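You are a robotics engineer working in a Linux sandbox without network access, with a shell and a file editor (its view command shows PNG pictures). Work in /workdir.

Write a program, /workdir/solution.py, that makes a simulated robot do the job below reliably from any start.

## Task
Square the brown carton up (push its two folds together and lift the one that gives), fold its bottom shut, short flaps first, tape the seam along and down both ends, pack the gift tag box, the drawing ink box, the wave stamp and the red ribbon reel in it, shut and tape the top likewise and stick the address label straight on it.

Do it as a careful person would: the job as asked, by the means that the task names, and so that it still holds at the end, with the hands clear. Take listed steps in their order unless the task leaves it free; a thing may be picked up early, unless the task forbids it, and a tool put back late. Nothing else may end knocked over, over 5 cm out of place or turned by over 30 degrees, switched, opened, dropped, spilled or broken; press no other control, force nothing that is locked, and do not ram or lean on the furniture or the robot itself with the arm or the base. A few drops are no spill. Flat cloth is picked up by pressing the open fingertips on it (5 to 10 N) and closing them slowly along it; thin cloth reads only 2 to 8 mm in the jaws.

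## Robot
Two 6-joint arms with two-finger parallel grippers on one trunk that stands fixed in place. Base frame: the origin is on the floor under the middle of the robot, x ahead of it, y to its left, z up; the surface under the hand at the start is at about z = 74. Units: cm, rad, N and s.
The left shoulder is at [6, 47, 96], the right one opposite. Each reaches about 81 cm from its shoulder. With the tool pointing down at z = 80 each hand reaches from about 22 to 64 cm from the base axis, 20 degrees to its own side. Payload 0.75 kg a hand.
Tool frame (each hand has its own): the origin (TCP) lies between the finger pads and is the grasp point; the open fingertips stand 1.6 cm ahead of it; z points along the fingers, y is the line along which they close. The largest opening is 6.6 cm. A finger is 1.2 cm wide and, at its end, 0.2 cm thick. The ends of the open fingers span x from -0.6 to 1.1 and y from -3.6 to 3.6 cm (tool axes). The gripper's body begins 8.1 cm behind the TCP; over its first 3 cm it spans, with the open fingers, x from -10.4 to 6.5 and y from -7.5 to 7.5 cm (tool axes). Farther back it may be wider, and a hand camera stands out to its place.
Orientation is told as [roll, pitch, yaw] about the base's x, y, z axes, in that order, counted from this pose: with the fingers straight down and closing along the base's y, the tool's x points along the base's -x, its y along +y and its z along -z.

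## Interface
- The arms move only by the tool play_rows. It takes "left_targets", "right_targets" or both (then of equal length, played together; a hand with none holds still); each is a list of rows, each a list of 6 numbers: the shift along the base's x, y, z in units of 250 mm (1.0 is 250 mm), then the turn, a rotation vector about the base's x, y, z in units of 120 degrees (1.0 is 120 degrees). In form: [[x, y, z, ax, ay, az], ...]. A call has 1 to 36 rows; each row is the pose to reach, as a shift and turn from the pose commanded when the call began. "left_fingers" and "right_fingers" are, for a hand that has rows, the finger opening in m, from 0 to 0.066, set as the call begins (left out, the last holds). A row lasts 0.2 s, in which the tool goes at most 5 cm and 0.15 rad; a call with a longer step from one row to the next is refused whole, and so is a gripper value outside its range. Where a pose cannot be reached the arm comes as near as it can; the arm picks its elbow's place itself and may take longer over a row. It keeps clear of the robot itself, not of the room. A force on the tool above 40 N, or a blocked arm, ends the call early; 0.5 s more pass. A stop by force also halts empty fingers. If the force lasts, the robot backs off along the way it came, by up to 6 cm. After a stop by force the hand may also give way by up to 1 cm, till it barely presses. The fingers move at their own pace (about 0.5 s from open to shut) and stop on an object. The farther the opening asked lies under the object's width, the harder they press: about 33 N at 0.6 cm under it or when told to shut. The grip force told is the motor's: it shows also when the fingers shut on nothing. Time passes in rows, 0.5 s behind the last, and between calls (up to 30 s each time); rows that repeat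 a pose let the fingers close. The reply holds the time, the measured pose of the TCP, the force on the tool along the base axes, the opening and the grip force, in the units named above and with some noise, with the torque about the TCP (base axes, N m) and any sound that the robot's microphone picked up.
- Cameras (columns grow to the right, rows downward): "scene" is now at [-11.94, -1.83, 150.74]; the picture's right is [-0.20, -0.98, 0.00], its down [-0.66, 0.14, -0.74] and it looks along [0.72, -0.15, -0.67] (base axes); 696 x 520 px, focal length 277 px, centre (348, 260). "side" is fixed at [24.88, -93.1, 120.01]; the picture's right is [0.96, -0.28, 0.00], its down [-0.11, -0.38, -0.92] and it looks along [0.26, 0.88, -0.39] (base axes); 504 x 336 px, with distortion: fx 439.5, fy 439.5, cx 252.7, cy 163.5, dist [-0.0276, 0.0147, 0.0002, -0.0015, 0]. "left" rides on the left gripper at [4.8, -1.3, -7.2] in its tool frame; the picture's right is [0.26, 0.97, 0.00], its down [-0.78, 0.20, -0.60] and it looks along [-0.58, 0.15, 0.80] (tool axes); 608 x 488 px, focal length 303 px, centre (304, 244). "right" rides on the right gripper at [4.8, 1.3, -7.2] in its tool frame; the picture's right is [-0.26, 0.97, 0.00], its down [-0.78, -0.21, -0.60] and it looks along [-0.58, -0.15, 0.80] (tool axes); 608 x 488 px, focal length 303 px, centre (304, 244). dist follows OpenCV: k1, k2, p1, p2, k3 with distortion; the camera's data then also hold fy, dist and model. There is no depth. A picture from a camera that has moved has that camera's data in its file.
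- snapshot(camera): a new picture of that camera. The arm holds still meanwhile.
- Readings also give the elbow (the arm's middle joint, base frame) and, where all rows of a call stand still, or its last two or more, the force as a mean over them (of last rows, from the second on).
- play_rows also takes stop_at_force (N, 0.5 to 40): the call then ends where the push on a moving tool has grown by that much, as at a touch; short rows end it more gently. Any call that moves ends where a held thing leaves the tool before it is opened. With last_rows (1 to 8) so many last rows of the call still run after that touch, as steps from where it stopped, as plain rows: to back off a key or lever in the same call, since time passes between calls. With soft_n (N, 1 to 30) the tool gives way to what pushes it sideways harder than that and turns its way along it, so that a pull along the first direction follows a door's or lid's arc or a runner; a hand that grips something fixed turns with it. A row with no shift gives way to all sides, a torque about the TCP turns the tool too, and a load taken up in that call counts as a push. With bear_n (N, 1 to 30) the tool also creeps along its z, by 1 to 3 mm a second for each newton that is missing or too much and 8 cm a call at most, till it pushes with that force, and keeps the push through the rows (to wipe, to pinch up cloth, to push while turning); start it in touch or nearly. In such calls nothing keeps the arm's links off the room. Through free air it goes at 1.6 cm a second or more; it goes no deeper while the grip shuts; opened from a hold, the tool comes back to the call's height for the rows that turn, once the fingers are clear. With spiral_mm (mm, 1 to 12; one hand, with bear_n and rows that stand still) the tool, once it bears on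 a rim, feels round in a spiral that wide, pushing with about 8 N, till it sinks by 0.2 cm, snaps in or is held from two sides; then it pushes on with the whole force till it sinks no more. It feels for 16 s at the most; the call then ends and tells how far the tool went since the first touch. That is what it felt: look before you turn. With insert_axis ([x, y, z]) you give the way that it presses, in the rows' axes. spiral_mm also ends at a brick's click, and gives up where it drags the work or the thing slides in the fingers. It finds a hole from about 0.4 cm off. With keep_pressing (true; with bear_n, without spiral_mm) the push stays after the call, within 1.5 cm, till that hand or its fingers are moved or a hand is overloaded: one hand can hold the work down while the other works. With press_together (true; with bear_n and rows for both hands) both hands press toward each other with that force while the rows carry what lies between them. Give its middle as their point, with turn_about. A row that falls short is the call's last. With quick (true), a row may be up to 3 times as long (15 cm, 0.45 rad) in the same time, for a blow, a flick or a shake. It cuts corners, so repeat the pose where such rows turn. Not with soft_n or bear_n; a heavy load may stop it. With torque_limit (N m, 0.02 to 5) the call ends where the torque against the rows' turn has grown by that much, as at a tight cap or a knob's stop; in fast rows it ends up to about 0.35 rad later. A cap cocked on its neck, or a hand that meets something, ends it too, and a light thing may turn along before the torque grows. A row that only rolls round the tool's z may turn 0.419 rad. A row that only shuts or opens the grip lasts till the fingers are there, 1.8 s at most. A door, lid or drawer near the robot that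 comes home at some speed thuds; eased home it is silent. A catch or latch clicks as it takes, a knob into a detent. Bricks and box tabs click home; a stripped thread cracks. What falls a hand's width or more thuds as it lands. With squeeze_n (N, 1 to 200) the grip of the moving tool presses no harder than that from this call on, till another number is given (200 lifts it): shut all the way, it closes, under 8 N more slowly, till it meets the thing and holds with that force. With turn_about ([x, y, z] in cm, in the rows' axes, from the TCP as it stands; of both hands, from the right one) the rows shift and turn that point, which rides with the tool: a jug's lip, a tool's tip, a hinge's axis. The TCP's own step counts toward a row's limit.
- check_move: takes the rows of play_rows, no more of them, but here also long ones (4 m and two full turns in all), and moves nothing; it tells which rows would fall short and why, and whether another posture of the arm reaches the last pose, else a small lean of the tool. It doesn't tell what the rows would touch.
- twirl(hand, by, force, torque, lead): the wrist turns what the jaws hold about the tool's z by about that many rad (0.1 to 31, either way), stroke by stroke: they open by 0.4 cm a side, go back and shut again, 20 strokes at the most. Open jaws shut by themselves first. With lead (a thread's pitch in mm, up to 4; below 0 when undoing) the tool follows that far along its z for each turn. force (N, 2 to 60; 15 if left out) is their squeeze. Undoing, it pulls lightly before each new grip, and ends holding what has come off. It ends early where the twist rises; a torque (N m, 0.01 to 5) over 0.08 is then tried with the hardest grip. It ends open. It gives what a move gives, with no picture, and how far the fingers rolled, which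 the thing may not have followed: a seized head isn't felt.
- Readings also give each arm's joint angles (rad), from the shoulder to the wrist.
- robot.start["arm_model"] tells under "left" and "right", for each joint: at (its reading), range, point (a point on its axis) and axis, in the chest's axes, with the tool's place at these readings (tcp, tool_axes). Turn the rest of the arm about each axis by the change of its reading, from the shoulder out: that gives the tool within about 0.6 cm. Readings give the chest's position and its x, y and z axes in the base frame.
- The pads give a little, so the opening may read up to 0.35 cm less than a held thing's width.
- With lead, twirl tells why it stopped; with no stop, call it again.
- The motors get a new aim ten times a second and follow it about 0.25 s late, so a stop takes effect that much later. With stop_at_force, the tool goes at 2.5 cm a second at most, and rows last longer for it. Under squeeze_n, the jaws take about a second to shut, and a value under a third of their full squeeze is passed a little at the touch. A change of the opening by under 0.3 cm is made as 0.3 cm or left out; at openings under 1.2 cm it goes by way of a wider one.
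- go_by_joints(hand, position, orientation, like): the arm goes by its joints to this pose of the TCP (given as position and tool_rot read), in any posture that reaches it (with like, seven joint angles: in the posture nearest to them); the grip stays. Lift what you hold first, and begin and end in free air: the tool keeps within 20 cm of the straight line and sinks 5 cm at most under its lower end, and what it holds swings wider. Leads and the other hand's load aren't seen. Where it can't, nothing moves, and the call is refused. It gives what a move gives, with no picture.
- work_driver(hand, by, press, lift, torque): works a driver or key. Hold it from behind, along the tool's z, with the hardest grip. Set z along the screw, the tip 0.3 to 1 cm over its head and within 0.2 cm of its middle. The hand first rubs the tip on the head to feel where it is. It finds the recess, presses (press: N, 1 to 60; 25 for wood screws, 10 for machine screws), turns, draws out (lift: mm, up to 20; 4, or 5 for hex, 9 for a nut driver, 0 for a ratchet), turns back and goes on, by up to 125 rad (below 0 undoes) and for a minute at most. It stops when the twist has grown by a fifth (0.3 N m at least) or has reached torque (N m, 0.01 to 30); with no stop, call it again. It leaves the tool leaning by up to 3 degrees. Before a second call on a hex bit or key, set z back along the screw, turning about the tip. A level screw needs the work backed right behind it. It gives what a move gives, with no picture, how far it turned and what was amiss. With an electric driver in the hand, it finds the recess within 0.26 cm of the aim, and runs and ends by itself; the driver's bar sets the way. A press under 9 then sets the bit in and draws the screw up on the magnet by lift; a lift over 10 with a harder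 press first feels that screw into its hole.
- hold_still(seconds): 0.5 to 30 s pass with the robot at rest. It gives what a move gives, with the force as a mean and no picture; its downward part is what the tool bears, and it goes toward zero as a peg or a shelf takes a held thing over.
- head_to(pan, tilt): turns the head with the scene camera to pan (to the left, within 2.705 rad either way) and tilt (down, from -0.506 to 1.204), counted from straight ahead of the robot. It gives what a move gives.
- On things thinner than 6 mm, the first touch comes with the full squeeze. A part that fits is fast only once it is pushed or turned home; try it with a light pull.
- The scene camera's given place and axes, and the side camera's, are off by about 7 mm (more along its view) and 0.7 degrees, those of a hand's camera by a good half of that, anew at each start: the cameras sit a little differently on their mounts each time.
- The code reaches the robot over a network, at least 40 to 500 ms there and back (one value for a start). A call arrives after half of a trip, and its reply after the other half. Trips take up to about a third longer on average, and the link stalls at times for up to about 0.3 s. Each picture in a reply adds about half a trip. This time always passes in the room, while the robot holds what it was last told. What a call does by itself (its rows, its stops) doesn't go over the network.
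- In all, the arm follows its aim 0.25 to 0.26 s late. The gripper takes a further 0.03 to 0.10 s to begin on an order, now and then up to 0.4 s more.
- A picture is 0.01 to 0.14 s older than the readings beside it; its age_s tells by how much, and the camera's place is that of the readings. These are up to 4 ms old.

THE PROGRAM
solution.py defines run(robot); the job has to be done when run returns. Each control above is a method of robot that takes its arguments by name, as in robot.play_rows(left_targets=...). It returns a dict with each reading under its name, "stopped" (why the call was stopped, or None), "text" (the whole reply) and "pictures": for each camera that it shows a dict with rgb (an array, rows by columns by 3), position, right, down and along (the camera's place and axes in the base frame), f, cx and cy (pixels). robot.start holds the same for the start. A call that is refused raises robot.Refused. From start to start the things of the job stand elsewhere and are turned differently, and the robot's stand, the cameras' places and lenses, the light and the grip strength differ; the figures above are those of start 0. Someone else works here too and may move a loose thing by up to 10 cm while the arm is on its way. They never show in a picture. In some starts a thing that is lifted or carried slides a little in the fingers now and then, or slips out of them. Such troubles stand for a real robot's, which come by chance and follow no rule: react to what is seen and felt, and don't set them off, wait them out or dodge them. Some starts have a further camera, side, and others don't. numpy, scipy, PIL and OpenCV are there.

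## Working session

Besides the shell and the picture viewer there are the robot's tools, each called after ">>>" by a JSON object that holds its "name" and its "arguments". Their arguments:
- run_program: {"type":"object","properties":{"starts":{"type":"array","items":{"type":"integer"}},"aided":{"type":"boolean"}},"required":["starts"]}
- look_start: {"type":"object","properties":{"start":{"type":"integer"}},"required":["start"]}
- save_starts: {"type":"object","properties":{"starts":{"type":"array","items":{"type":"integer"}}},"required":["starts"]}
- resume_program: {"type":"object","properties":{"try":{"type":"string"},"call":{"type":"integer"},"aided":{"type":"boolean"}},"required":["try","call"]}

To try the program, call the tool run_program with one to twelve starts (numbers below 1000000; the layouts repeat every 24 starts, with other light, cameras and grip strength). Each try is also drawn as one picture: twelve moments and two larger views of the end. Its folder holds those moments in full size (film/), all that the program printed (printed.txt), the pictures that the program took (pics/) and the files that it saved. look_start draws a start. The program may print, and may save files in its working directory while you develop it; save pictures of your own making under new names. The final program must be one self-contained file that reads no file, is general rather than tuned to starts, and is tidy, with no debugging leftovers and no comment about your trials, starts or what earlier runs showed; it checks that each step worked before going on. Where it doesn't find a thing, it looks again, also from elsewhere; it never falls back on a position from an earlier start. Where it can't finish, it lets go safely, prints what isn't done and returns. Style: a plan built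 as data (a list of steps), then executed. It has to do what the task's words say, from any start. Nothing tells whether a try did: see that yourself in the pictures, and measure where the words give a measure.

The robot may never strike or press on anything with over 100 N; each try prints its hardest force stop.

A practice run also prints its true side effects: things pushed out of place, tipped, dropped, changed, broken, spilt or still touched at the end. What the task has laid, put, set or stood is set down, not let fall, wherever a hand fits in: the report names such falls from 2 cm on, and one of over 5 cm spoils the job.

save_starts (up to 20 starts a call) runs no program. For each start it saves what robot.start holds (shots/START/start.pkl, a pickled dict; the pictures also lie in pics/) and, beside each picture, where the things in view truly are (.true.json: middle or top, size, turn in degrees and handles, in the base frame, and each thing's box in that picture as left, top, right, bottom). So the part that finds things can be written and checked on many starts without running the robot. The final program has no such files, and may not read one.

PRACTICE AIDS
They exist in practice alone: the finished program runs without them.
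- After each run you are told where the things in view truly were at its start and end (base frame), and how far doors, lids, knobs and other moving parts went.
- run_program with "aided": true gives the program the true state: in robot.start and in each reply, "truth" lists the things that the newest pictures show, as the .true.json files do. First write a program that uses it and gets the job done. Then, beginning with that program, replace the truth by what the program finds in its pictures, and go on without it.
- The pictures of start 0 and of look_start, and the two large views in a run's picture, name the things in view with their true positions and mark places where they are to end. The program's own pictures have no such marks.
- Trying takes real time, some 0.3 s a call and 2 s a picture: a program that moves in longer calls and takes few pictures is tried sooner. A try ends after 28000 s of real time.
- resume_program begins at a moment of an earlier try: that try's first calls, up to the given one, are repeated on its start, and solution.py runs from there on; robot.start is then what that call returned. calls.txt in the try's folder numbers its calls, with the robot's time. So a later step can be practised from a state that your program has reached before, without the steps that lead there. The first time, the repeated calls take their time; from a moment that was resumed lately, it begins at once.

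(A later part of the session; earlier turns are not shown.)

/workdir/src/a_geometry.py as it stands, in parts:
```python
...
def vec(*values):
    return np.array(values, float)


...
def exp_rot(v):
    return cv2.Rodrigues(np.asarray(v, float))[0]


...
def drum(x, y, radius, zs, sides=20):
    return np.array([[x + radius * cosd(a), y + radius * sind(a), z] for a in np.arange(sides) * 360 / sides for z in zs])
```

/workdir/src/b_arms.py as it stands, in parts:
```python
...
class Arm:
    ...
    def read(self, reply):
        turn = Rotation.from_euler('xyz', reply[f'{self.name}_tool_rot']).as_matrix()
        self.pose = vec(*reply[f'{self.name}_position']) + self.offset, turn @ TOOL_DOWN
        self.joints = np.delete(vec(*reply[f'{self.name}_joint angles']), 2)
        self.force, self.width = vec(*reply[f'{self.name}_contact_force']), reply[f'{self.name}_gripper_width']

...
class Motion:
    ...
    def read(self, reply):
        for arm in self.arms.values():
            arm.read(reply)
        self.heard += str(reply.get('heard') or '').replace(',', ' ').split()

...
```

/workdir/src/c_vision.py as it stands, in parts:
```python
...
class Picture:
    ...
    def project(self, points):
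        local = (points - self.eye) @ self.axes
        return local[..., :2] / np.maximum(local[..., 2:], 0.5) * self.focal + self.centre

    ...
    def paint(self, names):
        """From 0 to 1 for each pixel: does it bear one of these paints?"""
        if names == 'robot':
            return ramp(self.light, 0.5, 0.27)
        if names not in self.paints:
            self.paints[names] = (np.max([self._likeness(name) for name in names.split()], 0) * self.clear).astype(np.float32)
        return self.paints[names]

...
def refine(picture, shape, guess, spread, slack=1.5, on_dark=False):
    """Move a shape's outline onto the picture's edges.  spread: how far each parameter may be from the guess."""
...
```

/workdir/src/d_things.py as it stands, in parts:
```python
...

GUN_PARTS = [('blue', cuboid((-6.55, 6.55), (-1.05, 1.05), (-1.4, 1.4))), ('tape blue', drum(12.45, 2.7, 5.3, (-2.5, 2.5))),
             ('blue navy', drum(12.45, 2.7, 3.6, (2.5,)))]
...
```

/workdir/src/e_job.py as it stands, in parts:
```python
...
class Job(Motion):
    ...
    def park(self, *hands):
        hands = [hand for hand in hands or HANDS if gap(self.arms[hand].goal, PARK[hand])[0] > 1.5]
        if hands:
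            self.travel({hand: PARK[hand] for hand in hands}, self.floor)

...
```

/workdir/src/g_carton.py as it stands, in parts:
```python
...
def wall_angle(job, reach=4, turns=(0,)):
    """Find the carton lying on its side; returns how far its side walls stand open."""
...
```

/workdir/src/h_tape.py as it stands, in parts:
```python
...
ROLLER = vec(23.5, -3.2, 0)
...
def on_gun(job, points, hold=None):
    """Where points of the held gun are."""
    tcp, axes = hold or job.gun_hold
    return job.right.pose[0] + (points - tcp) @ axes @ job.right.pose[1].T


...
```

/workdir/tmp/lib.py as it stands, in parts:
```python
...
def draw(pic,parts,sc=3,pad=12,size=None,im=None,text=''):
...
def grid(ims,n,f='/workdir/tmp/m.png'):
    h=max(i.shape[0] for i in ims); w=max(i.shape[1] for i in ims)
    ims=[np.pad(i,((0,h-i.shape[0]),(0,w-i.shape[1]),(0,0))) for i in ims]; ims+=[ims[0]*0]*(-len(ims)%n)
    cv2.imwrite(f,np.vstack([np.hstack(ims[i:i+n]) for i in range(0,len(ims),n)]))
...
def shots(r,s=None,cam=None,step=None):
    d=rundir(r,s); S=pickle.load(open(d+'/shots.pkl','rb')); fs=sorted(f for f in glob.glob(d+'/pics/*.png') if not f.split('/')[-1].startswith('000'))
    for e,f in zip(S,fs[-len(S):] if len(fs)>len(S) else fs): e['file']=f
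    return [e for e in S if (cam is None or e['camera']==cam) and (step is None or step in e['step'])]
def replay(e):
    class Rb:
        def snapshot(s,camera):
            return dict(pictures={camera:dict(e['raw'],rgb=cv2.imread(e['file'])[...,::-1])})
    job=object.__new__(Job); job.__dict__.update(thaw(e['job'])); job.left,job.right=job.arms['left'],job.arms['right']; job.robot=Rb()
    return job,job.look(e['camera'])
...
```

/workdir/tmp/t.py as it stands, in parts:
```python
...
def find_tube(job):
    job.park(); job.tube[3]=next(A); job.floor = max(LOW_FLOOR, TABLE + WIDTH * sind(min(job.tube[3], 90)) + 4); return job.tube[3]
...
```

```bash
cd /workdir; cat tmp/t.py tmp/mock.py
```

```text
exec(open('/workdir/tmp/mock.py').read())
import traceback,warnings; warnings.simplefilter('ignore')
log=tc=tg=ti=arms=lambda *a,**k: None
def touch_table(job,p): job.move(p)
Motion.feel=lambda s,p: (s.move(p),dict.fromkeys(p,0.))[1]
Job.align=lambda *a: None
def find_tube(job):
    job.park(); job.tube[3]=next(A); job.floor = max(LOW_FLOOR, TABLE + WIDTH * sind(min(job.tube[3], 90)) + 4); return job.tube[3]
def refine(pic,shape,guess,*a,**k): return Fit(np.array(guess,float),1,1,1)
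def find_box(job,park=HANDS):
    if park: job.park()
    if SP and job.box.middle[2]<80 and job.box.folds[0]==0: SP.pop(); job.box.folds[:2]=0 if SP else -27
    job.floor = job.box.middle[2] + LONG_HINGE + FLAP * max(map(cosd, job.box.folds)) + 2.5
    return job.box
def find_gun(p,g,r): return g
def find_goods(p,goods,g,r): return g.copy()
def sight_gun(job,t): job.gun_hold=(vec(4.7,0,0),aim(0,BETA,180)); return True
class H(list):
    def __contains__(s,x): return True
Job.heard=property(lambda s:H(),lambda s,v:None)
for st,edge,hd,BETA in ((0,28,18,42),(21,35,18,52),(16,23,12,58),(22,28,24,36)):
    job,m=mockjob(st); job.edge=edge; job.tube=vec(max(42.5,edge+8.5)-1,-15.5,hd,2,TABLE); A=iter((2,80,90)); SP=[1,1,1]
    job.gun_home=job.gun; job.gun=vec(edge+12,-63,0)
    for g,(x,y) in zip(GOODS,shelf_spots(job)): job.places[g]=vec(x,y,heading_of(vec(x,y,0)-job.right.shoulder),TABLE)
    for p in PLAN[6:]:
        m.width=lambda h,w:max(w,p[2].size[1] if p[1] is pack else 2.1 if p[1] in (tape_seam,park_gun,return_gun) and h=='right' else .3 if p[1] is bring_box else 0)
        m.least=9; t0=m.t
        try:
            p[1](job,*p[2:])
            if m.least<.12: print('    ',p[0],round(m.least,2),m.where)
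        except Trouble as e: print(edge,hd,p[0],e,[f.name+':'+str(f.lineno) for f in traceback.extract_tb(e.__traceback__)][1:]); break
    else: print('ok',m.t,m.gbj,m.calls)
exec(open('/workdir/tmp/lib.py').read())
class Refused(Exception): pass
class Mock:
    """kinematics only"""
    Refused=Refused
    def __init__(m,s):
        m.start=pickle.load(open(f'/workdir/shots/{s}/start.pkl','rb')); m.r=dict(m.start); m.A={h:Arm(h) for h in HANDS}; m.t=0; m.calls=0; m.gbj=0; m.cmd={}
        for h,a in m.A.items(): a.read(m.start); m.cmd[h]=a.pose
        m.width=lambda h,w: w; m.least=9
    def reply(m):
        m.calls+=1
        for h,a in m.A.items():
            m.r[h+'_position']=a.pose[0]; m.r[h+'_tool_rot']=Rotation.from_matrix(a.pose[1]@TOOL_DOWN).as_euler('xyz'); m.r[h+'_joint angles']=np.insert(a.joints,2,0)
        m.r['t']=m.t; return dict(m.r)
    def play_rows(m,**k):
        for h,a in m.A.items():
            if h+'_targets' in k:
                p,R=m.cmd[h]; last=(p,R)
                for row in k[h+'_targets']:
                    pose=(p+vec(*row[:3])*25,exp_rot(vec(*row[3:])*math.pi/1.5)@R); g=gap(last,pose); assert g[0]<=5 and g[1]<=.15,g; last=pose
                    q=a.nearest(pose,a.joints)
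                    if q is None or min((q-LOW_STOPS+vec(0,0,.15,0,0,0)).min(),(HIGH_STOPS-q).min())<0: raise Trouble(f'MOCK limit {h} {pose[0]} {q}')
                    a.joints=q; w=norm(a.chain(q)[2]-a.shoulder); rm=np.minimum(q-LOW_STOPS,HIGH_STOPS-q); kk=rm.argmin()
                    if rm[kk]<m.least: m.least=rm[kk]; m.where=(h,int(kk)+1,np.round(pose[0]).tolist(),round(w,1))
                a.pose=m.cmd[h]=pose; n=len(k[h+'_targets'])
                if h+'_fingers' in k: m.r[h+'_gripper_width']=m.width(h,k[h+'_fingers']*100)
        m.t+=n*.2+.7; return m.reply()
    def go_by_joints(m,hand,position,orientation,like):
        a=m.A[hand]; a.pose=m.cmd[hand]=(vec(*position),Rotation.from_euler('xyz',orientation).as_matrix()@TOOL_DOWN); a.joints=a.nearest(a.pose,np.delete(like,2)); m.gbj+=1; m.t+=3; return m.reply()
    def head_to(m,**k): return m.reply()
    def hold_still(m,seconds): m.t+=seconds; return m.reply()
_c=Arm.commands
def _cmd(s,path,push):
    rows=_c(s,path,push); return [(shifted(p,s.trim),r[1]) for p,r in zip(path,rows)]
Arm.commands=_cmd
Job.look=lambda job,camera='scene': None
Job.settle=lambda *a,**k: None
def mockjob(s):
    global SPY
    m=Mock(s); job=Job(m); T=truth(s); SPY=m; m.fresh={}; m.job=job
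    job.edge=front_edge(Picture(m.start['pictures']['scene'])); job.edge=min(job.edge,35)
    job.places={g:vec(*T[g.name]['centre'][:2],T[g.name]['yaw'],TABLE) for g in GOODS}
    t=T.get('address label',dict(centre=[62,9],yaw=-90)); job.label=vec(*t['centre'][:2],t['yaw']+90,LABEL_HEIGHT)
    c,K,_,_=true_carton(T); job.tube=vec(*(c+K[:,0]*-7)[:2],heading_of(K[:,0])+90,2)
    t=T.get('blue tape gun'); job.gun=vec(*t['handles'][0][:2],t['yaw']) if t else vec(46,-54,10)
    return job,m
```

```bash
cd /workdir; python3 - <<'E'
s=open('tmp/t.py').read()
s=s.replace("def find_tube(job):\n    job.park(); job.tube[3]","def wall_angle(job,*a):\n    job.tube[3]").replace("iter((2,80,90))","iter((2,25,90,90))")
s=s.replace("Job.align=","Arm.force=property(lambda s:vec(0,0,20),lambda s,v:None)\nJob.align=")
open('tmp/t.py','w').write(s)
E
python3 tmp/t.py 2>&1 | tail -40
```

```text
     slide the carton away from the label feeder 0.08 ('left', 2, [47.0, -9.0, 82.0], 57.3)
ok 864.2999999999994 6 455
     slide the carton away from the label feeder 0.04 ('left', 2, [48.0, -9.0, 82.0], 58.1)
ok 866.7999999999994 6 456
     slide the carton away from the label feeder 0.08 ('left', 2, [47.0, -9.0, 82.0], 57.3)
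ok 879.2999999999993 6 463
     stand it on its top flaps 0.08 ('right', 2, [52.0, -28.0, 86.0], 55.2)
     slide the carton away from the label feeder 0.08 ('left', 2, [47.0, -9.0, 82.0], 57.3)
ok 873.0999999999995 8 459
```

>>> {"name": "resume_program", "arguments": {"try": "runs/072_start16", "call": 405, "aided": true}}

```text
start 16: the program crashed; ended at 705 s after 130 calls; force stops 0; side effects: tape gun is still touched; picture: runs/073_start16/film.png
truly, at the start (base frame, cm): brown carton middle [44.0, -8.9, 74.2], turned -96.0 degrees; gift tag box middle [31.6, 12.9, 75.5], turned 161.0 degrees; brown carton inside top [39.6, -8.4, 81.3], turned -96.0 degrees; drawing ink box middle [32.4, 22.5, 76.7], turned 101.0 degrees; wave stamp middle [42.7, 10.4, 75.3], turned 177.0 degrees; red ribbon reel middle [43.6, 17.3, 75.2], turned -77.0 degrees; address label middle [53.5, 11.9, 81.5], turned -104.0 degrees; brown carton left bottom flap middle [36.1, -5.0, 74.8], turned to 0.0 degrees (shut 90.0, open 0.0); brown carton front bottom flap middle [35.4, -7.9, 74.2], turned to 0.0 degrees (shut 90.0, open 0.0); brown carton back bottom flap middle [33.9, -21.8, 75.1], turned to 0.0 degrees (shut 90.0, open 0.0); brown carton left wall middle [44.3, -5.9, 74.8], turned to 2.0 degrees (shut 90.0, open 0.0); brown carton back wall middle [42.5, -22.8, 75.1], turned to 178.0 degrees (shut 90.0, open 0.0); brown carton left top flap middle [52.5, -6.8, 74.8], turned to 0.0 degrees (shut 90.0, open 0.0); brown carton front top flap middle [52.6, -9.8, 74.2], turned to 0.0 degrees (shut 90.0, open 0.0); brown carton back top flap middle [51.1, -23.7, 75.1], turned to 0.0 degrees (shut 90.0, open 0.0); label feeder middle [56.1, 11.3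, 77.7], turned -104.0 degrees
truly, at the end (base frame, cm): brown carton middle [39.5, -10.0, 86.1], turned -42.0 degrees; gift tag box middle [42.4, -76.4, 75.5], turned -40.0 degrees; brown carton inside top [44.2, -4.6, 90.6], turned -42.0 degrees; drawing ink box middle [30.0, -76.6, 76.7], turned -51.0 degrees; wave stamp middle [41.9, -87.7, 75.3], turned -49.0 degrees; red ribbon reel middle [29.9, -88.5, 75.2], turned 162.0 degrees; address label middle [53.5, 11.9, 81.5], turned -104.0 degrees; blue tape gun middle [32.2, -52.7, 100.0], turned 178.0 degrees; brown carton left wall middle [36.9, 2.0, 86.1], turned to 87.5 degrees (shut 90.0, open 0.0); brown carton left bottom flap middle [39.4, -0.5, 90.9], turned to 88.6 degrees (shut 90.0, open 0.0); brown carton back bottom flap middle [47.6, -1.8, 93.4], turned to 52.8 degrees (shut 90.0, open 0.0); brown carton left top flap middle [36.9, 2.0, 77.9], turned to 0.0 degrees (shut 90.0, open 0.0); brown carton back wall middle [49.4, 0.3, 86.1], turned to 92.5 degrees (shut 90.0, open 0.0); brown carton front bottom flap middle [41.3, -7.9, 93.4], turned to 51.3 degrees (shut 90.0, open 0.0); label feeder middle [56.1, 11.3, 77.7], turned -104.0 degrees; brown carton back top flap middle [49.4, 0.3, 77.5], turned to 1.5 degrees (shut 90.0, open 0.0)
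truly, parts that move: brown carton left bottom flap turns from 90 (shut) to 0 (open) degrees: 0 at the start, 0 to 153.5 on the way, 88.6 at the end; brown carton front bottom flap turns from 90 (shut) to 0 (open) degrees: 0 at the start, -2.6 to 87.9 on the way, 51.3 at the end; brown carton back bottom flap turns from 90 (shut) to 0 (open) degrees: 0 at the start, -1.3 to 90.3 on the way, 52.8 at the end; brown carton left wall turns from 90 (shut) to 0 (open) degrees: 2 at the start, 2 to 135 on the way, 87.5 at the end; brown carton back wall turns from 90 (shut) to 0 (open) degrees: 178 at the start, 45 to 178 on the way, 92.5 at the end; brown carton left top flap turns from 90 (shut) to 0 (open) degrees: 0 at the start, 0 to 0 on the way, 0 at the end; brown carton front top flap turns from 90 (shut) to 0 (open) degrees: 0 at the start, -1.9 to 1.7 on the way, 0.6 at the end; brown carton back top flap turns from 90 (shut) to 0 (open) degrees: 0 at the start, -0.1 to 4.7 on the way, 1.5 at the end
resumed 072 fold the short bottom flaps
698 TROUBLE in tape the bottom : the tape gun is not to be seen in the hand ['tape_seam:1750']
Traceback (most recent call last):
  File "solution.py", line 2108, in run
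    execute(job, [(p[0], wrapped(i, p[0], p[1]), *p[2:]) for i, p in enumerate(PLAN)][first:last])
    ~~~~~~~^^^^^^^^^^^^^^^^^^^^^^^^^^^^^^^^^^^^^^^^^^^^^^^^^^^^^^^^^^^^^^^^^^^^^^^^^^^^^^^^^^^^^^^
  File "solution.py", line 1989, in execute
    act(job, *arguments)
    ~~~^^^^^^^^^^^^^^^^^
  File "solution.py", line 2101, in go
    try: act(job, *a)
         ~~~^^^^^^^^^
  File "solution.py", line 1742, in tape_seam
    take_gun(job)
    ~~~~~~~~^^^^^
  File "solution.py", line 1209, in take_gun
    pose = gun_grip(planned)
  File "solution.py", line 1202, in gun_grip
    return at_height(place, GUN_MIDDLE) + yawed(place[2]) @ GUN_GRIP[0], yawed(place[2]) @ GUN_GRIP[1]
           ~~~~~~~~~^^^^^^^^^^^^^^^^^^^
  File "solution.py", line 62, in at_height
    return vec(point[0], point[1], z)
               ~~~~~^^^
TypeError: 'NoneType' object is not subscriptable
```

```bash
cd /workdir; cat $(ls -d runs/* | tail -1)/log.txt | grep -v " align " | cut -c1-200
```

```text
536 fingers left [0.2 0.6 0.] 86 92 68
536 fingers right [0.2 -0.5 0.] 73 94 61
553 folded L [39.3 -8.4 91.2] d [0.2 -0.1 -0.2] F [-0. -1. 5.] w 6.6 R [44.4 -21. 91.4] d [0. -0.1 0.] F [2. 0. 5.] w 6.6
553 TRUE c [43.4 -14.9 86.1] ex -66.2 ez [-0.0, 0.0, -1.0] th 87 lb107 rb92
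560 box [41.8 -14.9 -66.3 1.8 -5.4 2.9 49.7 50.] 0.9 0.9 1.0
560 TRUE c [43.3 -14.8 86.1] ex -66.2 ez [-0.0, 0.0, -1.0] th 88 lb60 rb51
564 fingers right [-1. -0.3 0.] 97 100 77
569 STOP stopped in row 3 (right hand): the held thing left the tool; the commanded pose 
573 crease R [46.7 -22.9 89.1] d [0.2 0.2 0.3] F [4. 3. 1.] w 2.2
573 TRUE c [42.9 -14.6 86.1] ex -63.3 ez [-0.0, 0.0, -1.0] th 88 lb60 rb151
579 box [41.8 -15.6 -62.7 1.6 -6.3 3.2 86.8 49.9] 0.9 0.9 1.0
579 TRUE c [43.4 -15.5 86.1] ex -62.7 ez [-0.0, 0.0, -1.0] th 88 lb60 rb86
585 fingers right [-1. -0.5 0.] 74 89 80
594 STOP stopped in row 7 (right hand): the held thing left the tool; the commanded pose 
596 crease R [38.6 -6.6 90.] d [0.3 0.2 1.1] F [-4. -5. -1.] w 2.1
596 TRUE c [43.8 -14.8 86.7] ex -61.2 ez [-0.02, 0.05, -1.0] th 88 lb153 rb86
598 #458 fold the short bottom flaps
603 box [41.9 -14.3 -61.5 2.2 -6. 3. 85.3 88.] 0.9 0.9 1.0
603 TRUE c [43.4 -14.2 86.1] ex -61.5 ez [-0.0, 0.0, -1.0] th 87 lb88 rb85
609 fingers right [-0.7 -0.3 0.] 80 96 78
614 pinch 0.3
623 box [42.7 -9.4 -28.1 1.8 -4.1 3. 85. 88.] 1.0 0.9 1.0
623 TRUE c [44.2 -9.4 86.1] ex -27.7 ez [0.0, 0.0, -1.0] th 87 lb88
623 #475 turn its sides to the hands
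631 fingers left [0.5 0.5 0.] 89 100 80
631 fingers right [-0.2 0.1 0.] 94 98 62
646 folded L [44.4 -6.4 92.5] d [0.2 -0.3 0.6] F [-1. 2. 14.] w 0.0 R [41. -12.5 92.9] d [0.2 0.2 1.] F [0. 0. 6.] w 6.6
646 TRUE c [43.9 -9.5 86.1] ex -25.7 ez [-0.0, -0.0, -1.0] th 89 bb90 fb86 lb90
652 box [42.6 -9.2 -25.1 1.6 50.6 50.2 83.2 88.] 0.9 0.9 1.0
652 TRUE c [44.1 -9.2 86.1] ex -24.4 ez [-0.0, 0.0, -1.0] th 88 bb51 fb47 lb88
652 #497 fold the long bottom flaps
652 box [42.6 -9.2 -25.2 1.5 50.5 50.2 82.4 88.] 0.9 0.9 1.0
652 TRUE c [44.1 -9.2 86.1] ex -24.4 ez [-0.0, 0.0, -1.0] th 88 bb51 fb47 lb88
660 gun [35.2 -63. 0.] [34.8 -63.5 -1.9] ([[35.4, -62.9, 76.9]], 0.0)
682 fingers left [-0. 0.3 0.] 88 76 90
691 felt left 0.9 0.87
693 box [42.6 -9.3 -25.1 1.3 95.3 89.5 89.8 90.] 1.0 0.9 0.7
693 TRUE c [44.2 -9.2 86.1] ex -24.6 ez [-0.0, -0.0, -1.0] th 88 bb90 fb88 lb90
698 gun est [13.1 0.4 2.2] bank -1 TRUE [11.2 -0.8 2.6] bank 0 yaw 4 lean 10 F [6. 8. -2.] fit [-0.1 0.2 0.3 -0. -0. 0.4] 0.5 0.6
698 TROUBLE in tape the bottom : the tape gun is not to be seen in the hand ['tape_seam:1750']
705 box [43. -4.8 -41.5 1.8 94.5 88.7 86.8 90.] 0.8 1.0 0.9
705 TRUE c [44.5 -4.8 86.1] ex -41.8 ez [-0.0, 0.0, -1.0] th 88 bb53 fb51 lb89
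```

```bash
cd /workdir; cat > tmp/a.py <<'E'
exec(open('tmp/lib.py').read())
e=[e for e in shots(73,16,'scene') if round(e['t'])==698][0]
job,pic=replay(e)
def hold(values): return job.gun_hold[0] + values[:3], exp_rot(np.radians(values[3:])) @ job.gun_hold[1]
def shape(values): return [(names, on_gun(job, part, hold(values))) for names, part in GUN_PARTS]
fit = refine(pic, shape, np.zeros(6), vec(0.4, 0.4, 0.4, 2, 5, 2), slack=2); print(fit, job.right.offset, job.scene_shift)
grid([draw(pic,shape(np.zeros(6)),size=420,pad=30),draw(pic,shape(fit.values),size=420,pad=30),draw(pic,shape(fit.values),size=420,pad=30,im=pic.paint('tape blue'))],3)
E
python3 tmp/a.py
```

```text
Fit(values=array([-0.12,  0.2 ,  0.27, -0.02, -0.01,  0.35]), edges=np.float64(0.4626865671641791), fill=0.5744891166687012, shown=0.5583333333333333) [ 0.31 -0.4  -0.07] [-1.91  0.43  2.2 ]
```

View /workdir/tmp/m.png

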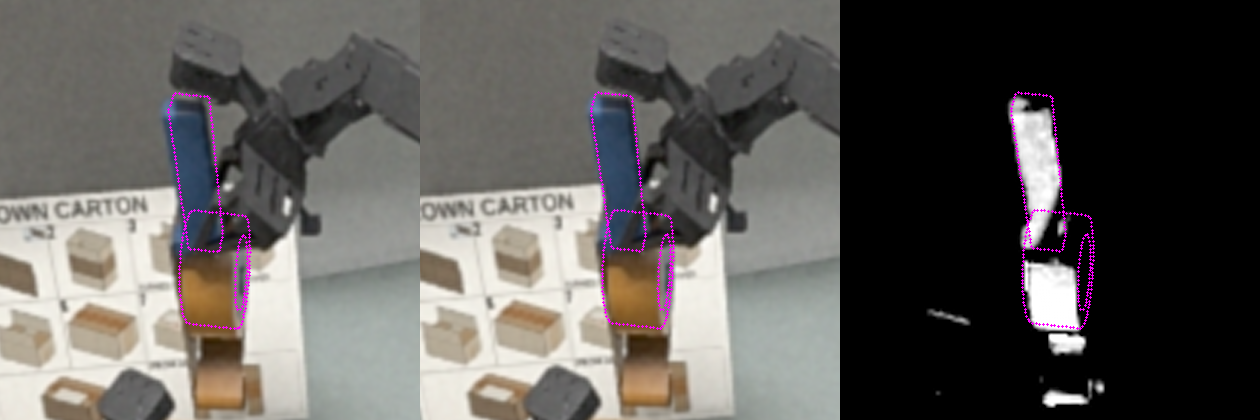

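```bash
cd /workdir; ls runs/051*/pics | tr '\n' ' '; cat > tmp/a.py <<'E'
exec(open('tmp/lib.py').read())
e=[e for e in shots(73,16,'scene') if round(e['t'])==698][0]
job,pic=replay(e)
def crop(f,m,r,size):
    raw=cv2.imread(f); lo=m-r; sc=size/2/r
    o=cv2.warpAffine(raw,np.float32([[sc,0,-lo[0]*sc],[0,sc,-lo[1]*sc]]),(size,size),flags=cv2.INTER_CUBIC)
    return (255*(o/255.)**.7).astype(np.uint8),lo,sc
m=pic.project(on_gun(job,vec(17,0,0)))
o,lo,sc=crop(e['file'],m,50,600)
for p in pic.project(on_gun(job,drum(*ROLLER[:2],1.2,(-2.5,2.5),10))): cv2.circle(o,tuple(((p-lo)*sc).round().astype(int).tolist()),1,(255,0,255),-1)
e2=[e for e in shots(73,16,'right')][0]
grid([o,cv2.imread(e2['file'])],2)
E
python3 tmp/a.py
```

```text
291_side.json 291_side.png 292_scene.json 292_scene.png 296_scene.json 296_scene.png 298_scene.json 298_scene.png 300_scene.json 300_scene.png 302_scene.json 302_scene.png 304_scene.json 304_scene.png 306_scene.json 306_scene.png 308_scene.json 308_scene.png 309_scene.json 309_scene.png 311_scene.json 311_scene.png 316_scene.json 316_scene.png 318_scene.json 318_scene.png 320_scene.json 320_scene.png 322_scene.json 322_scene.png 324_scene.json 324_scene.png 326_scene.json 326_scene.png 327_side.json 327_side.png 329_scene.json 329_scene.png 330_side.json 330_side.png 332_scene.json 332_scene.png 333_scene.json 333_scene.png 334_side.json 334_side.png 336_scene.json 336_scene.png 338_scene.json 338_scene.png 340_scene.json 340_scene.png 342_scene.json 342_scene.png 345_side.json 345_side.png 
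```

View /workdir/tmp/m.png

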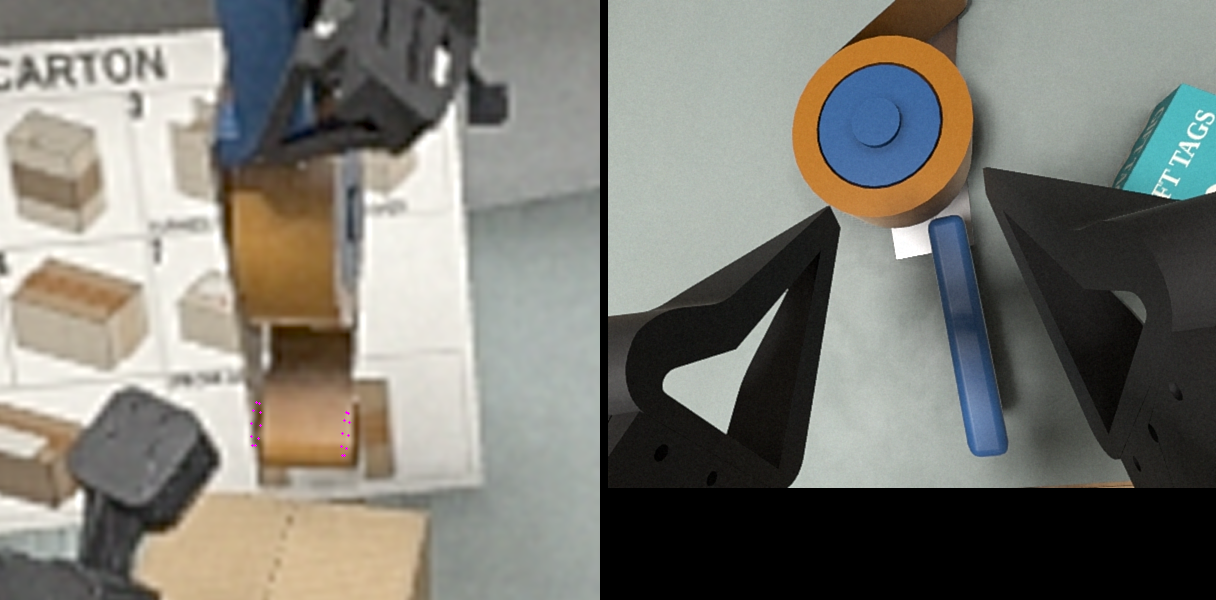

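```bash
cd /workdir && wc -l src/*.py && cat b.sh && cat src/a_geometry.py src/b_arms.py
```

```text
  121 src/a_geometry.py
  317 src/b_arms.py
  264 src/c_vision.py
   94 src/d_things.py
  173 src/e_job.py
  282 src/f_handling.py
  409 src/g_carton.py
  279 src/h_tape.py
   60 src/z_plan.py
 1999 total
#!/bin/bash
# b.sh            final build;   b.sh 'python config'   dev build
cd /workdir
cat src/*.py > solution.py
if [ $# -gt 0 ]; then cat dev/harness.py >> solution.py; for a in "$@"; do if [ -f "$a" ]; then cat "$a" >> solution.py; else echo "$a" >> solution.py; fi; done; fi
python3 -c "exec(compile(open('/workdir/solution.py').read(),'solution.py','exec'))" && wc -l solution.py
"""Square up, fold, tape, pack, shut and label a carton with two arms.

Lengths are in cm and forces in N.  Headings, tilts and flap angles are in degrees, joint angles in rad.
"""
import itertools
import math
import re
from dataclasses import dataclass, field

import cv2
import numpy as np
from scipy.optimize import least_squares
from scipy.spatial.transform import Rotation

# ---------------------------------------------------------------- geometry

UP = np.array([0.0, 0.0, 1.0])
NONE = np.zeros(3)
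TABLE = 74.0
TOOL_DOWN = np.diag([-1.0, 1.0, -1.0])
TIP = 1.6


class Trouble(Exception):
    """A step did not go as planned."""


def vec(*values):
    return np.array(values, float)


def norm(v):
    return float(np.linalg.norm(v))


def unit(v):
    return v / norm(v)


def sind(degrees):
    return math.sin(math.radians(degrees))


def cosd(degrees):
    return math.cos(math.radians(degrees))


def wrap(degrees, period=360):
    return (degrees + period / 2) % period - period / 2


def level(heading):
    """The level unit vector with this heading."""
    return vec(cosd(heading), sind(heading), 0)


def heading_of(v):
    return math.degrees(math.atan2(v[1], v[0]))


def at_height(point, z):
    return vec(point[0], point[1], z)


def rot_y(a):
    c, s = math.cos(a), math.sin(a)
    return np.array([[c, 0, s], [0, 1.0, 0], [-s, 0, c]])


def rot_z(a):
    c, s = math.cos(a), math.sin(a)
    return np.array([[c, -s, 0], [s, c, 0], [0, 0, 1.0]])


def yawed(degrees):
    return rot_z(math.radians(degrees))


def exp_rot(v):
    return cv2.Rodrigues(np.asarray(v, float))[0]


def log_rot(matrix):
    return Rotation.from_matrix(matrix).as_rotvec()


def about(axis, degrees):
    return exp_rot(axis * math.radians(degrees))


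def aim(heading, tilt, roll=0.0):
    """Tool axes that lean from straight down toward a heading, then roll about the fingers."""
    return yawed(heading) @ rot_y(math.radians(180 - tilt)) @ yawed(roll)


def tip_at(point, axes):
    """The tool pose that puts the fingertips at a point."""
    return point - axes[:, 2] * TIP, axes


def shifted(pose, shift):
    return pose[0] + shift, pose[1]


def gap(a, b):
    """The distance and the angle between two poses."""
    return norm(a[0] - b[0]), math.acos(np.clip((np.sum(a[1] * b[1]) - 1) / 2, -1, 1))


def between(a, b, count):
    """Evenly spaced poses after a, up to b."""
    turn = log_rot(b[1] @ a[1].T)
    return [(a[0] + (b[0] - a[0]) * i / count, exp_rot(turn * i / count) @ a[1]) for i in range(1, count + 1)]


def cuboid(xs, ys, zs):
    return np.array([[x, y, z] for x in xs for y in ys for z in zs], float)


def drum(x, y, radius, zs, sides=20):
    return np.array([[x + radius * cosd(a), y + radius * sind(a), z] for a in np.arange(sides) * 360 / sides for z in zs])


# ---------------------------------------------------------------- the arms

HANDS = ('left', 'right')
OTHER = {'left': 'right', 'right': 'left'}
UPPER_ARM, FOREARM, WRIST, ELBOW_BEND = 30.594, 30.0, 20.0, 0.1974
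LOW_STOPS = vec(-3.054, -1.815, 0.62, -3.054, -1.832, -3.054)
HIGH_STOPS = vec(3.054, 1.2217, 3.106, 3.054, 2.199, 3.054)
TRAILING = vec(1.5, 10, 7, 3, 3, 4) / 1000
STIFFNESS = vec(86, 270, 225, 35, 75, 20) * 100
WIDEST = 6.6
HAND_HULL = np.vstack([cuboid((0,), (-3.6, 3.6), (TIP,)), cuboid((-2.2, 2.2), (-8, 8), (-6.5, -9.5)),
                       cuboid((6.5,), (-3, 3), (-7, -9)), cuboid((-10.4,), (-2.5, 2.5), (-10, -13.5)),
                       cuboid((-3, 3), (-3, 3), (-WRIST,))])


class Slipped(Trouble):
    """What the fingers held has left them."""


def joint_room(joints):
    return float(min((joints - LOW_STOPS).min(), (HIGH_STOPS - joints).min()))


class Arm:
    """One arm's kinematics, its latest readings and what it has been told.  A pose is (TCP, tool axes)."""

    def __init__(self, name):
        self.name, self.sense = name, -1.0 if name == 'left' else 1.0
        self.shoulder, self.offset = vec(6, -47 * self.sense, 96), NONE
        self.pose = self.goal = self.sent = self.joints = self.aimed = self.force = self.width = None
        self.trim, self.push, self.local, self.lag = NONE, NONE, NONE, np.zeros(6)
        self.load = None

    def read(self, reply):
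        turn = Rotation.from_euler('xyz', reply[f'{self.name}_tool_rot']).as_matrix()
        self.pose = vec(*reply[f'{self.name}_position']) + self.offset, turn @ TOOL_DOWN
        self.joints = np.delete(vec(*reply[f'{self.name}_joint angles']), 2)
        self.force, self.width = vec(*reply[f'{self.name}_contact_force']), reply[f'{self.name}_gripper_width']

    def rest(self):
        """Take the measured pose for the commanded one."""
        self.goal, self.sent, self.aimed = self.pose, self.pose, self.joints
        self.trim = self.push = NONE

    def seen_off(self, by):
        """The hand has been seen so far from where it was thought to be."""
        self.offset, self.shoulder = self.offset + by, self.shoulder + by
        self.pose, self.goal, self.sent = (shifted(pose, by) for pose in (self.pose, self.goal, self.sent))

    def seen_off_here(self, by):
        """The same, but only till the hand travels elsewhere."""
        self.seen_off(by)
        self.local = self.local + by

    def chain(self, joints):
        """The pose, the elbow, the wrist and the axes of the six joints."""
        waist = rot_z(self.sense * joints[0])
        elbow = self.shoulder + waist @ rot_y(joints[1] + ELBOW_BEND)[:, 2] * UPPER_ARM
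        forearm = waist @ rot_y(joints[1] + joints[2])
        wrist = elbow + forearm[:, 2] * FOREARM
        rolled = forearm @ rot_z(self.sense * joints[3])
        axes = rolled @ rot_y(joints[4]) @ rot_z(self.sense * joints[5])
        pins = [self.sense * UP, waist[:, 1], waist[:, 1], self.sense * forearm[:, 2], rolled[:, 1], self.sense * axes[:, 2]]
        return (wrist + axes[:, 2] * WRIST, axes), elbow, wrist, np.array(pins)

    def postures(self, pose):
        """Both sets of joint angles that give a pose, whatever the joints' stops."""
        x, y, z = pose[0] - pose[1][:, 2] * WRIST - self.shoulder
        span = math.sqrt(x * x + y * y + z * z)
        if not 5 < span < UPPER_ARM + FOREARM - 0.01:
            return []
        waist, slope = math.atan2(y, x), math.atan2(math.hypot(x, y), z)
        upper = slope - math.acos((UPPER_ARM ** 2 + span ** 2 - FOREARM ** 2) / (2 * UPPER_ARM * span)) - ELBOW_BEND
        fore = slope + math.acos((FOREARM ** 2 + span ** 2 - UPPER_ARM ** 2) / (2 * FOREARM * span))
        m = (rot_z(waist) @ rot_y(fore)).T @ pose[1]
        bend = math.acos(min(1.0, max(-1.0, m[2, 2])))
        return [vec(self.sense * waist, upper, fore - upper, self.sense * math.atan2(k * m[1, 2], k * m[0, 2]),
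                    k * bend, self.sense * math.atan2(k * m[2, 1], -k * m[2, 0])) for k in (1, -1)]

    def nearest(self, pose, joints):
        return min(self.postures(pose), key=lambda q: abs(q - joints)[3:5].sum(), default=None)

    def room_along(self, joints, path):
        """The least distance from the joints' stops and from a straight wrist along a path; below 0 if it is not possible."""
        room, last = joint_room(joints), path[0]
        for pose in path[1:]:
            distance, angle = gap(last, pose)
            for part in between(last, pose, math.ceil(max(distance / 4, angle / 0.15, 1))):
                following = self.nearest(part, joints)
                if following is None or abs(following - joints).max() > 0.9:
                    return -1.0
                joints, room = following, min(room, joint_room(following), abs(following[4]) - 0.1)
            last = pose
        return room

    def posture_for(self, path):
        """The room along a path and the joint angles to begin it with."""
        options = [(self.room_along(q, path), q) for q in self.postures(path[0])]
        return max(options, key=lambda o: min(o[0], 0.25) + 0.1 * (o[1][4] > 0) * (o[0] > 0.05), default=(-1.0, None))

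    def commands(self, path, push):
        """What to command so that the soft joints follow a path and press with a force: (pose, joints' state) a row."""
        lag, last, rows = self.lag, self.aimed, []
        for i, pose in enumerate(path):
            joints = self.nearest(shifted(pose, self.trim), last)
            if joints is None or joint_room(joints) < min(-0.1, joint_room(last) - 1e-6) or abs(joints - last).max() > 0.7:
                raise Trouble(f'the {self.name} arm cannot follow its path at {np.round(pose[0])}')
            lag, last = np.clip(lag + (joints - last) / 0.012, -1, 1), joints
            (tcp, _), elbow, wrist, pins = self.chain(joints)
            levers = np.cross(pins, tcp - np.array([self.shoulder, self.shoulder, elbow, wrist, wrist, wrist]))
            upper, fore, hand = np.diff([self.shoulder, elbow, wrist, tcp], axis=0) @ np.cross(pins[1], UP) / (30, 30, 20)
            sag = vec(0, 12 * upper + 11 * fore + 3 * hand, 6 * fore + 3 * hand, -0.55 * levers[3, 2], -0.25 * levers[4, 2], 0) / 1000
            force = self.push + (push - self.push) * min(1, (i + 1) / min(len(path), 4))
            rows.append((self.chain(joints + TRAILING * lag - sag + levers @ force / STIFFNESS)[0], (lag, joints)))
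        return rows

    def raised(self, pose, floor):
        """The pose lifted till hand and load clear a height, and drawn in if the arm is too short for that."""
        hull = HAND_HULL if self.load is None else np.vstack([HAND_HULL, self.load])
        tcp = pose[0] + UP * max(0.0, floor - pose[0][2] - (hull @ pose[1][2]).min())
        out = tcp - pose[1][:, 2] * WRIST - self.shoulder
        if tcp[2] > pose[0][2] and norm(out) > 58:
            tcp = tcp - unit(at_height(out, 0)) * (norm(out[:2]) - math.sqrt(58 ** 2 - out[2] ** 2))
        return tcp, pose[1]

    def sweep(self, first, last, floor):
        """A path that is straight in the joints but keeps above a height."""
        for count in range(2, 120):
            path = [self.chain(first + (last - first) * i / count)[0] for i in range(count + 1)]
            steps = np.array([gap(a, b) for a, b in zip(path, path[1:])]).max(0)
            if steps[0] < 4.4 and steps[1] < 0.135 and abs(last - first).max() / count < 0.2:
                break
        return [self.raised(pose, floor) for pose in path[1:]]


class Motion:
    """Moves the two arms along paths."""

    def __init__(self, robot):
        self.robot = robot
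        self.left, self.right = Arm('left'), Arm('right')
        self.arms = {'left': self.left, 'right': self.right}
        self.heard = []
        self.read(robot.start)
        for arm in self.arms.values():
            arm.rest()

    def read(self, reply):
        for arm in self.arms.values():
            arm.read(reply)
        self.heard += str(reply.get('heard') or '').replace(',', ' ').split()

    def play(self, paths, fingers=None, push=None, **options):
        """Play one path for each named hand, a pose a row."""
        count = max(map(len, paths.values()))
        paths = {hand: path + path[-1:] * (count - len(path)) for hand, path in paths.items()}
        push = {hand: (push or {}).get(hand, self.arms[hand].push) for hand in paths}
        options.update({f'{hand}_fingers': min(width, WIDEST) / 100 for hand, width in (fingers or {}).items()})
        for _ in range(8):
            paths = self._play_till_stop(paths, push, options)
            if not paths:
                return
        raise Trouble('the arm stops again and again')

    def _play_till_stop(self, paths, push, options):
        """Returns what is left of the paths after a harmless stop."""
        arms = [self.arms[hand] for hand in paths]
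        rows, last = [], [arm.sent for arm in arms]
        for i, row in enumerate(zip(*(arm.commands(paths[arm.name], push[arm.name]) for arm in arms))):
            steps = np.array([gap(a, b[0]) for a, b in zip(last, row)]).max(0)
            parts = math.ceil(max(steps[0] / 4.9, steps[1] / 0.147, 1))
            rows += [(i, poses, [state for _, state in row]) for poses in zip(*(between(a, b[0], parts) for a, b in zip(last, row)))]
            last = rows[-1][1]
        for first in range(0, len(rows), 36):
            chunk = rows[first:first + 36]
            targets = {f'{arm.name}_targets': [[*((poses[k][0] - arm.sent[0]) / 25).tolist(),
                                                *(log_rot(poses[k][1] @ arm.sent[1].T) * 1.5 / math.pi).tolist()]
                                               for _, poses, _ in chunk] for k, arm in enumerate(arms)}
            reply = self.robot.play_rows(**targets, **options)
            self.read(reply)
            short = [key for key in reply if 'out of reach' in key]
            if reply['stopped'] or short:
                for arm in arms:
                    arm.rest()
                why = reply['stopped'] or short[0]
                if 'left the tool' not in why:
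                    raise Trouble(why)
                if any(arm.load is not None and (len(arms) == 1 or f'{arm.name} hand' in why) for arm in arms):
                    raise Slipped(why)
                row = int((re.findall(r'row (\d+)', why) or [1])[0])
                return {hand: path[chunk[min(row, len(chunk)) - 1][0]:] for hand, path in paths.items()}
            for arm, pose, state in zip(arms, *chunk[-1][1:]):
                arm.goal, arm.sent, arm.push = paths[arm.name][chunk[-1][0]], pose, push[arm.name]
                arm.lag, arm.aimed = state
        return None

    def move(self, ways, speed=15.0, spin=0.6, hold=0, **options):
        """Go straight through a pose or a list of poses with each named hand, both in step."""
        ways = {hand: way if isinstance(way, list) else [way] for hand, way in ways.items()}
        paths = {hand: [self.arms[hand].goal] for hand in ways}
        for k in range(max(map(len, ways.values()))):
            ends = {hand: way[min(k, len(way) - 1)] for hand, way in ways.items()}
            distance, angle = np.array([gap(paths[hand][-1], ends[hand]) for hand in ways]).max(0)
            count = math.ceil(max(distance / speed * 5, angle / spin * 5, 1) - 1e-6)
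            for hand in ways:
                paths[hand] += between(paths[hand][-1], ends[hand], count)
        self.play({hand: path[1:] + path[-1:] * hold for hand, path in paths.items()}, **options)

    def shift(self, hand, by, **options):
        self.move({hand: shifted(self.arms[hand].goal, by)}, **options)

    def stay(self, hands, rows=3, **options):
        self.play({hand: [self.arms[hand].goal] * rows for hand in hands}, **options)

    def grip(self, hand, width, rows=4, **options):
        self.stay([hand], rows, fingers={hand: width}, **options)

    def settle(self, *hands, within=0.25):
        """In free air: trim the command till the hands read where they are meant to be."""
        for _ in range(3):
            off = [arm for arm in map(self.arms.get, hands) if norm(arm.goal[0] - arm.pose[0]) > within]
            if not off:
                return
            for arm in off:
                arm.trim = arm.trim + 0.8 * np.clip(arm.goal[0] - arm.pose[0], -1.5, 1.5)
            self.stay([arm.name for arm in off], 2)

    def descend(self, hand, pose, speed=7.0):
        """Go down to a pose, gently over the last part; False, and up again, if something is in the way."""
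        arm = self.arms[hand]
        first = arm.goal
        stages = between(first, pose, math.ceil(gap(first, pose)[0] / 1.2))
        for stage in stages:
            self.move({hand: stage}, speed)
            if arm.pose[0][2] - stage[0][2] > 0.85:
                self.move({hand: first})
                return False
        return True

    def lower(self, hand, pose):
        """Go down to a pose in small steps, but no farther than the hand follows."""
        arm = self.arms[hand]
        for stage in between(arm.goal, pose, math.ceil(gap(arm.goal, pose)[0] / 0.6)):
            before = arm.pose[0][2]
            self.move({hand: stage}, speed=3, hold=1)
            if before - arm.pose[0][2] < 0.2 and arm.pose[0][2] - stage[0][2] > 0.4:
                return False
        return True

    def feel(self, poses):
        """Lower each hand from above its pose in small steps till it sinks no more; returns how far above the pose it is then."""
        depth = dict.fromkeys(poses, -0.9)
        self.move({hand: shifted(pose, UP * 0.9) for hand, pose in poses.items()}, speed=4, hold=1)
        sinking = list(poses)
        while sinking:
            before = {hand: self.arms[hand].pose[0][2] for hand in sinking}
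            for hand in sinking:
                depth[hand] += 0.45
            self.move({hand: shifted(poses[hand], -UP * depth[hand]) for hand in sinking}, speed=2.5, hold=1)
            sinking = [hand for hand in sinking if before[hand] - self.arms[hand].pose[0][2] > 0.15
                       or self.arms[hand].pose[0][2] - self.arms[hand].goal[0][2] < 0.1]
            if max(depth.values()) > 2.6:
                raise Trouble('nothing is felt under the fingers')
        log('felt', *[f'{h} {depth[h]:.1f} {self.arms[h].pose[0][2] - poses[h][0][2]:.2f}' for h in poses])
        return {hand: self.arms[hand].pose[0][2] - pose[0][2] for hand, pose in poses.items()}

    def press(self, poses, force):
        """Feel for what lies under each hand at its pose and press on it."""
        heights = self.feel(poses)
        for hand, height in heights.items():
            self.arms[hand].seen_off_here(-UP * height)
        self.move(poses, speed=3, hold=1, push=dict.fromkeys(poses, -UP * force))
        return heights

    def by_joints(self, arm, pose, joints):
        turn = Rotation.from_matrix(pose[1] @ TOOL_DOWN).as_euler('xyz')
        reply = self.robot.go_by_joints(hand=arm.name, position=(pose[0] - arm.offset).tolist(), orientation=turn.tolist(),
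                                        like=np.insert(joints, 2, 0).tolist())
        self.read(reply)
        arm.rest()
        if reply['stopped']:
            raise Trouble(reply['stopped'])
        arm.goal, arm.sent, arm.aimed = pose, pose, arm.nearest(pose, arm.joints)

    def lift(self, hands, floor, push=None):
        """Ease off and rise till these hands clear a height."""
        arms = [self.arms[hand] for hand in hands]
        ups = {arm.name: arm.raised(arm.goal, floor) for arm in arms}
        push = {hand: (push or {}).get(hand, NONE) for hand in hands}
        if any(gap(ups[arm.name], arm.goal)[0] > 0.2 or norm(arm.push - push[arm.name]) > 0 for arm in arms):
            self.move(ups, speed=18, push=push)

    def travel(self, ways, floor, fingers=None, speed=15.0, push=None):
        """Up, across above a height and down to the first pose of each way, in a posture that can go on along that way."""
        ways = {hand: way if isinstance(way, list) else [way] for hand, way in ways.items()}
        self.lift(list(ways), floor, push)
        paths = {}
        for hand, way in ways.items():
            arm = self.arms[hand]
            arm.seen_off_here(-arm.local)
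            arm.trim, above = NONE, arm.raised(way[0], floor)
            room, joints = arm.posture_for([above] + way)
            if room < -0.05:
                raise Trouble(f'the {hand} hand cannot reach {np.round(way[0][0])}')
            present = arm.nearest(arm.goal, arm.joints)
            if present[4] * joints[4] < 0 or min(abs(present[4]), abs(joints[4])) < 0.12:
                self.lift([hand], floor + 7, push)
                above = arm.raised(above, floor + 7)
                self.by_joints(arm, above, arm.nearest(above, joints))
                paths[hand] = [above]
            else:
                paths[hand] = arm.sweep(present, joints, floor)
        self.play(paths, fingers, push)
        if any(gap(self.arms[hand].goal, way[0])[0] > 0.05 for hand, way in ways.items()):
            self.move({hand: way[0] for hand, way in ways.items()}, speed)
```

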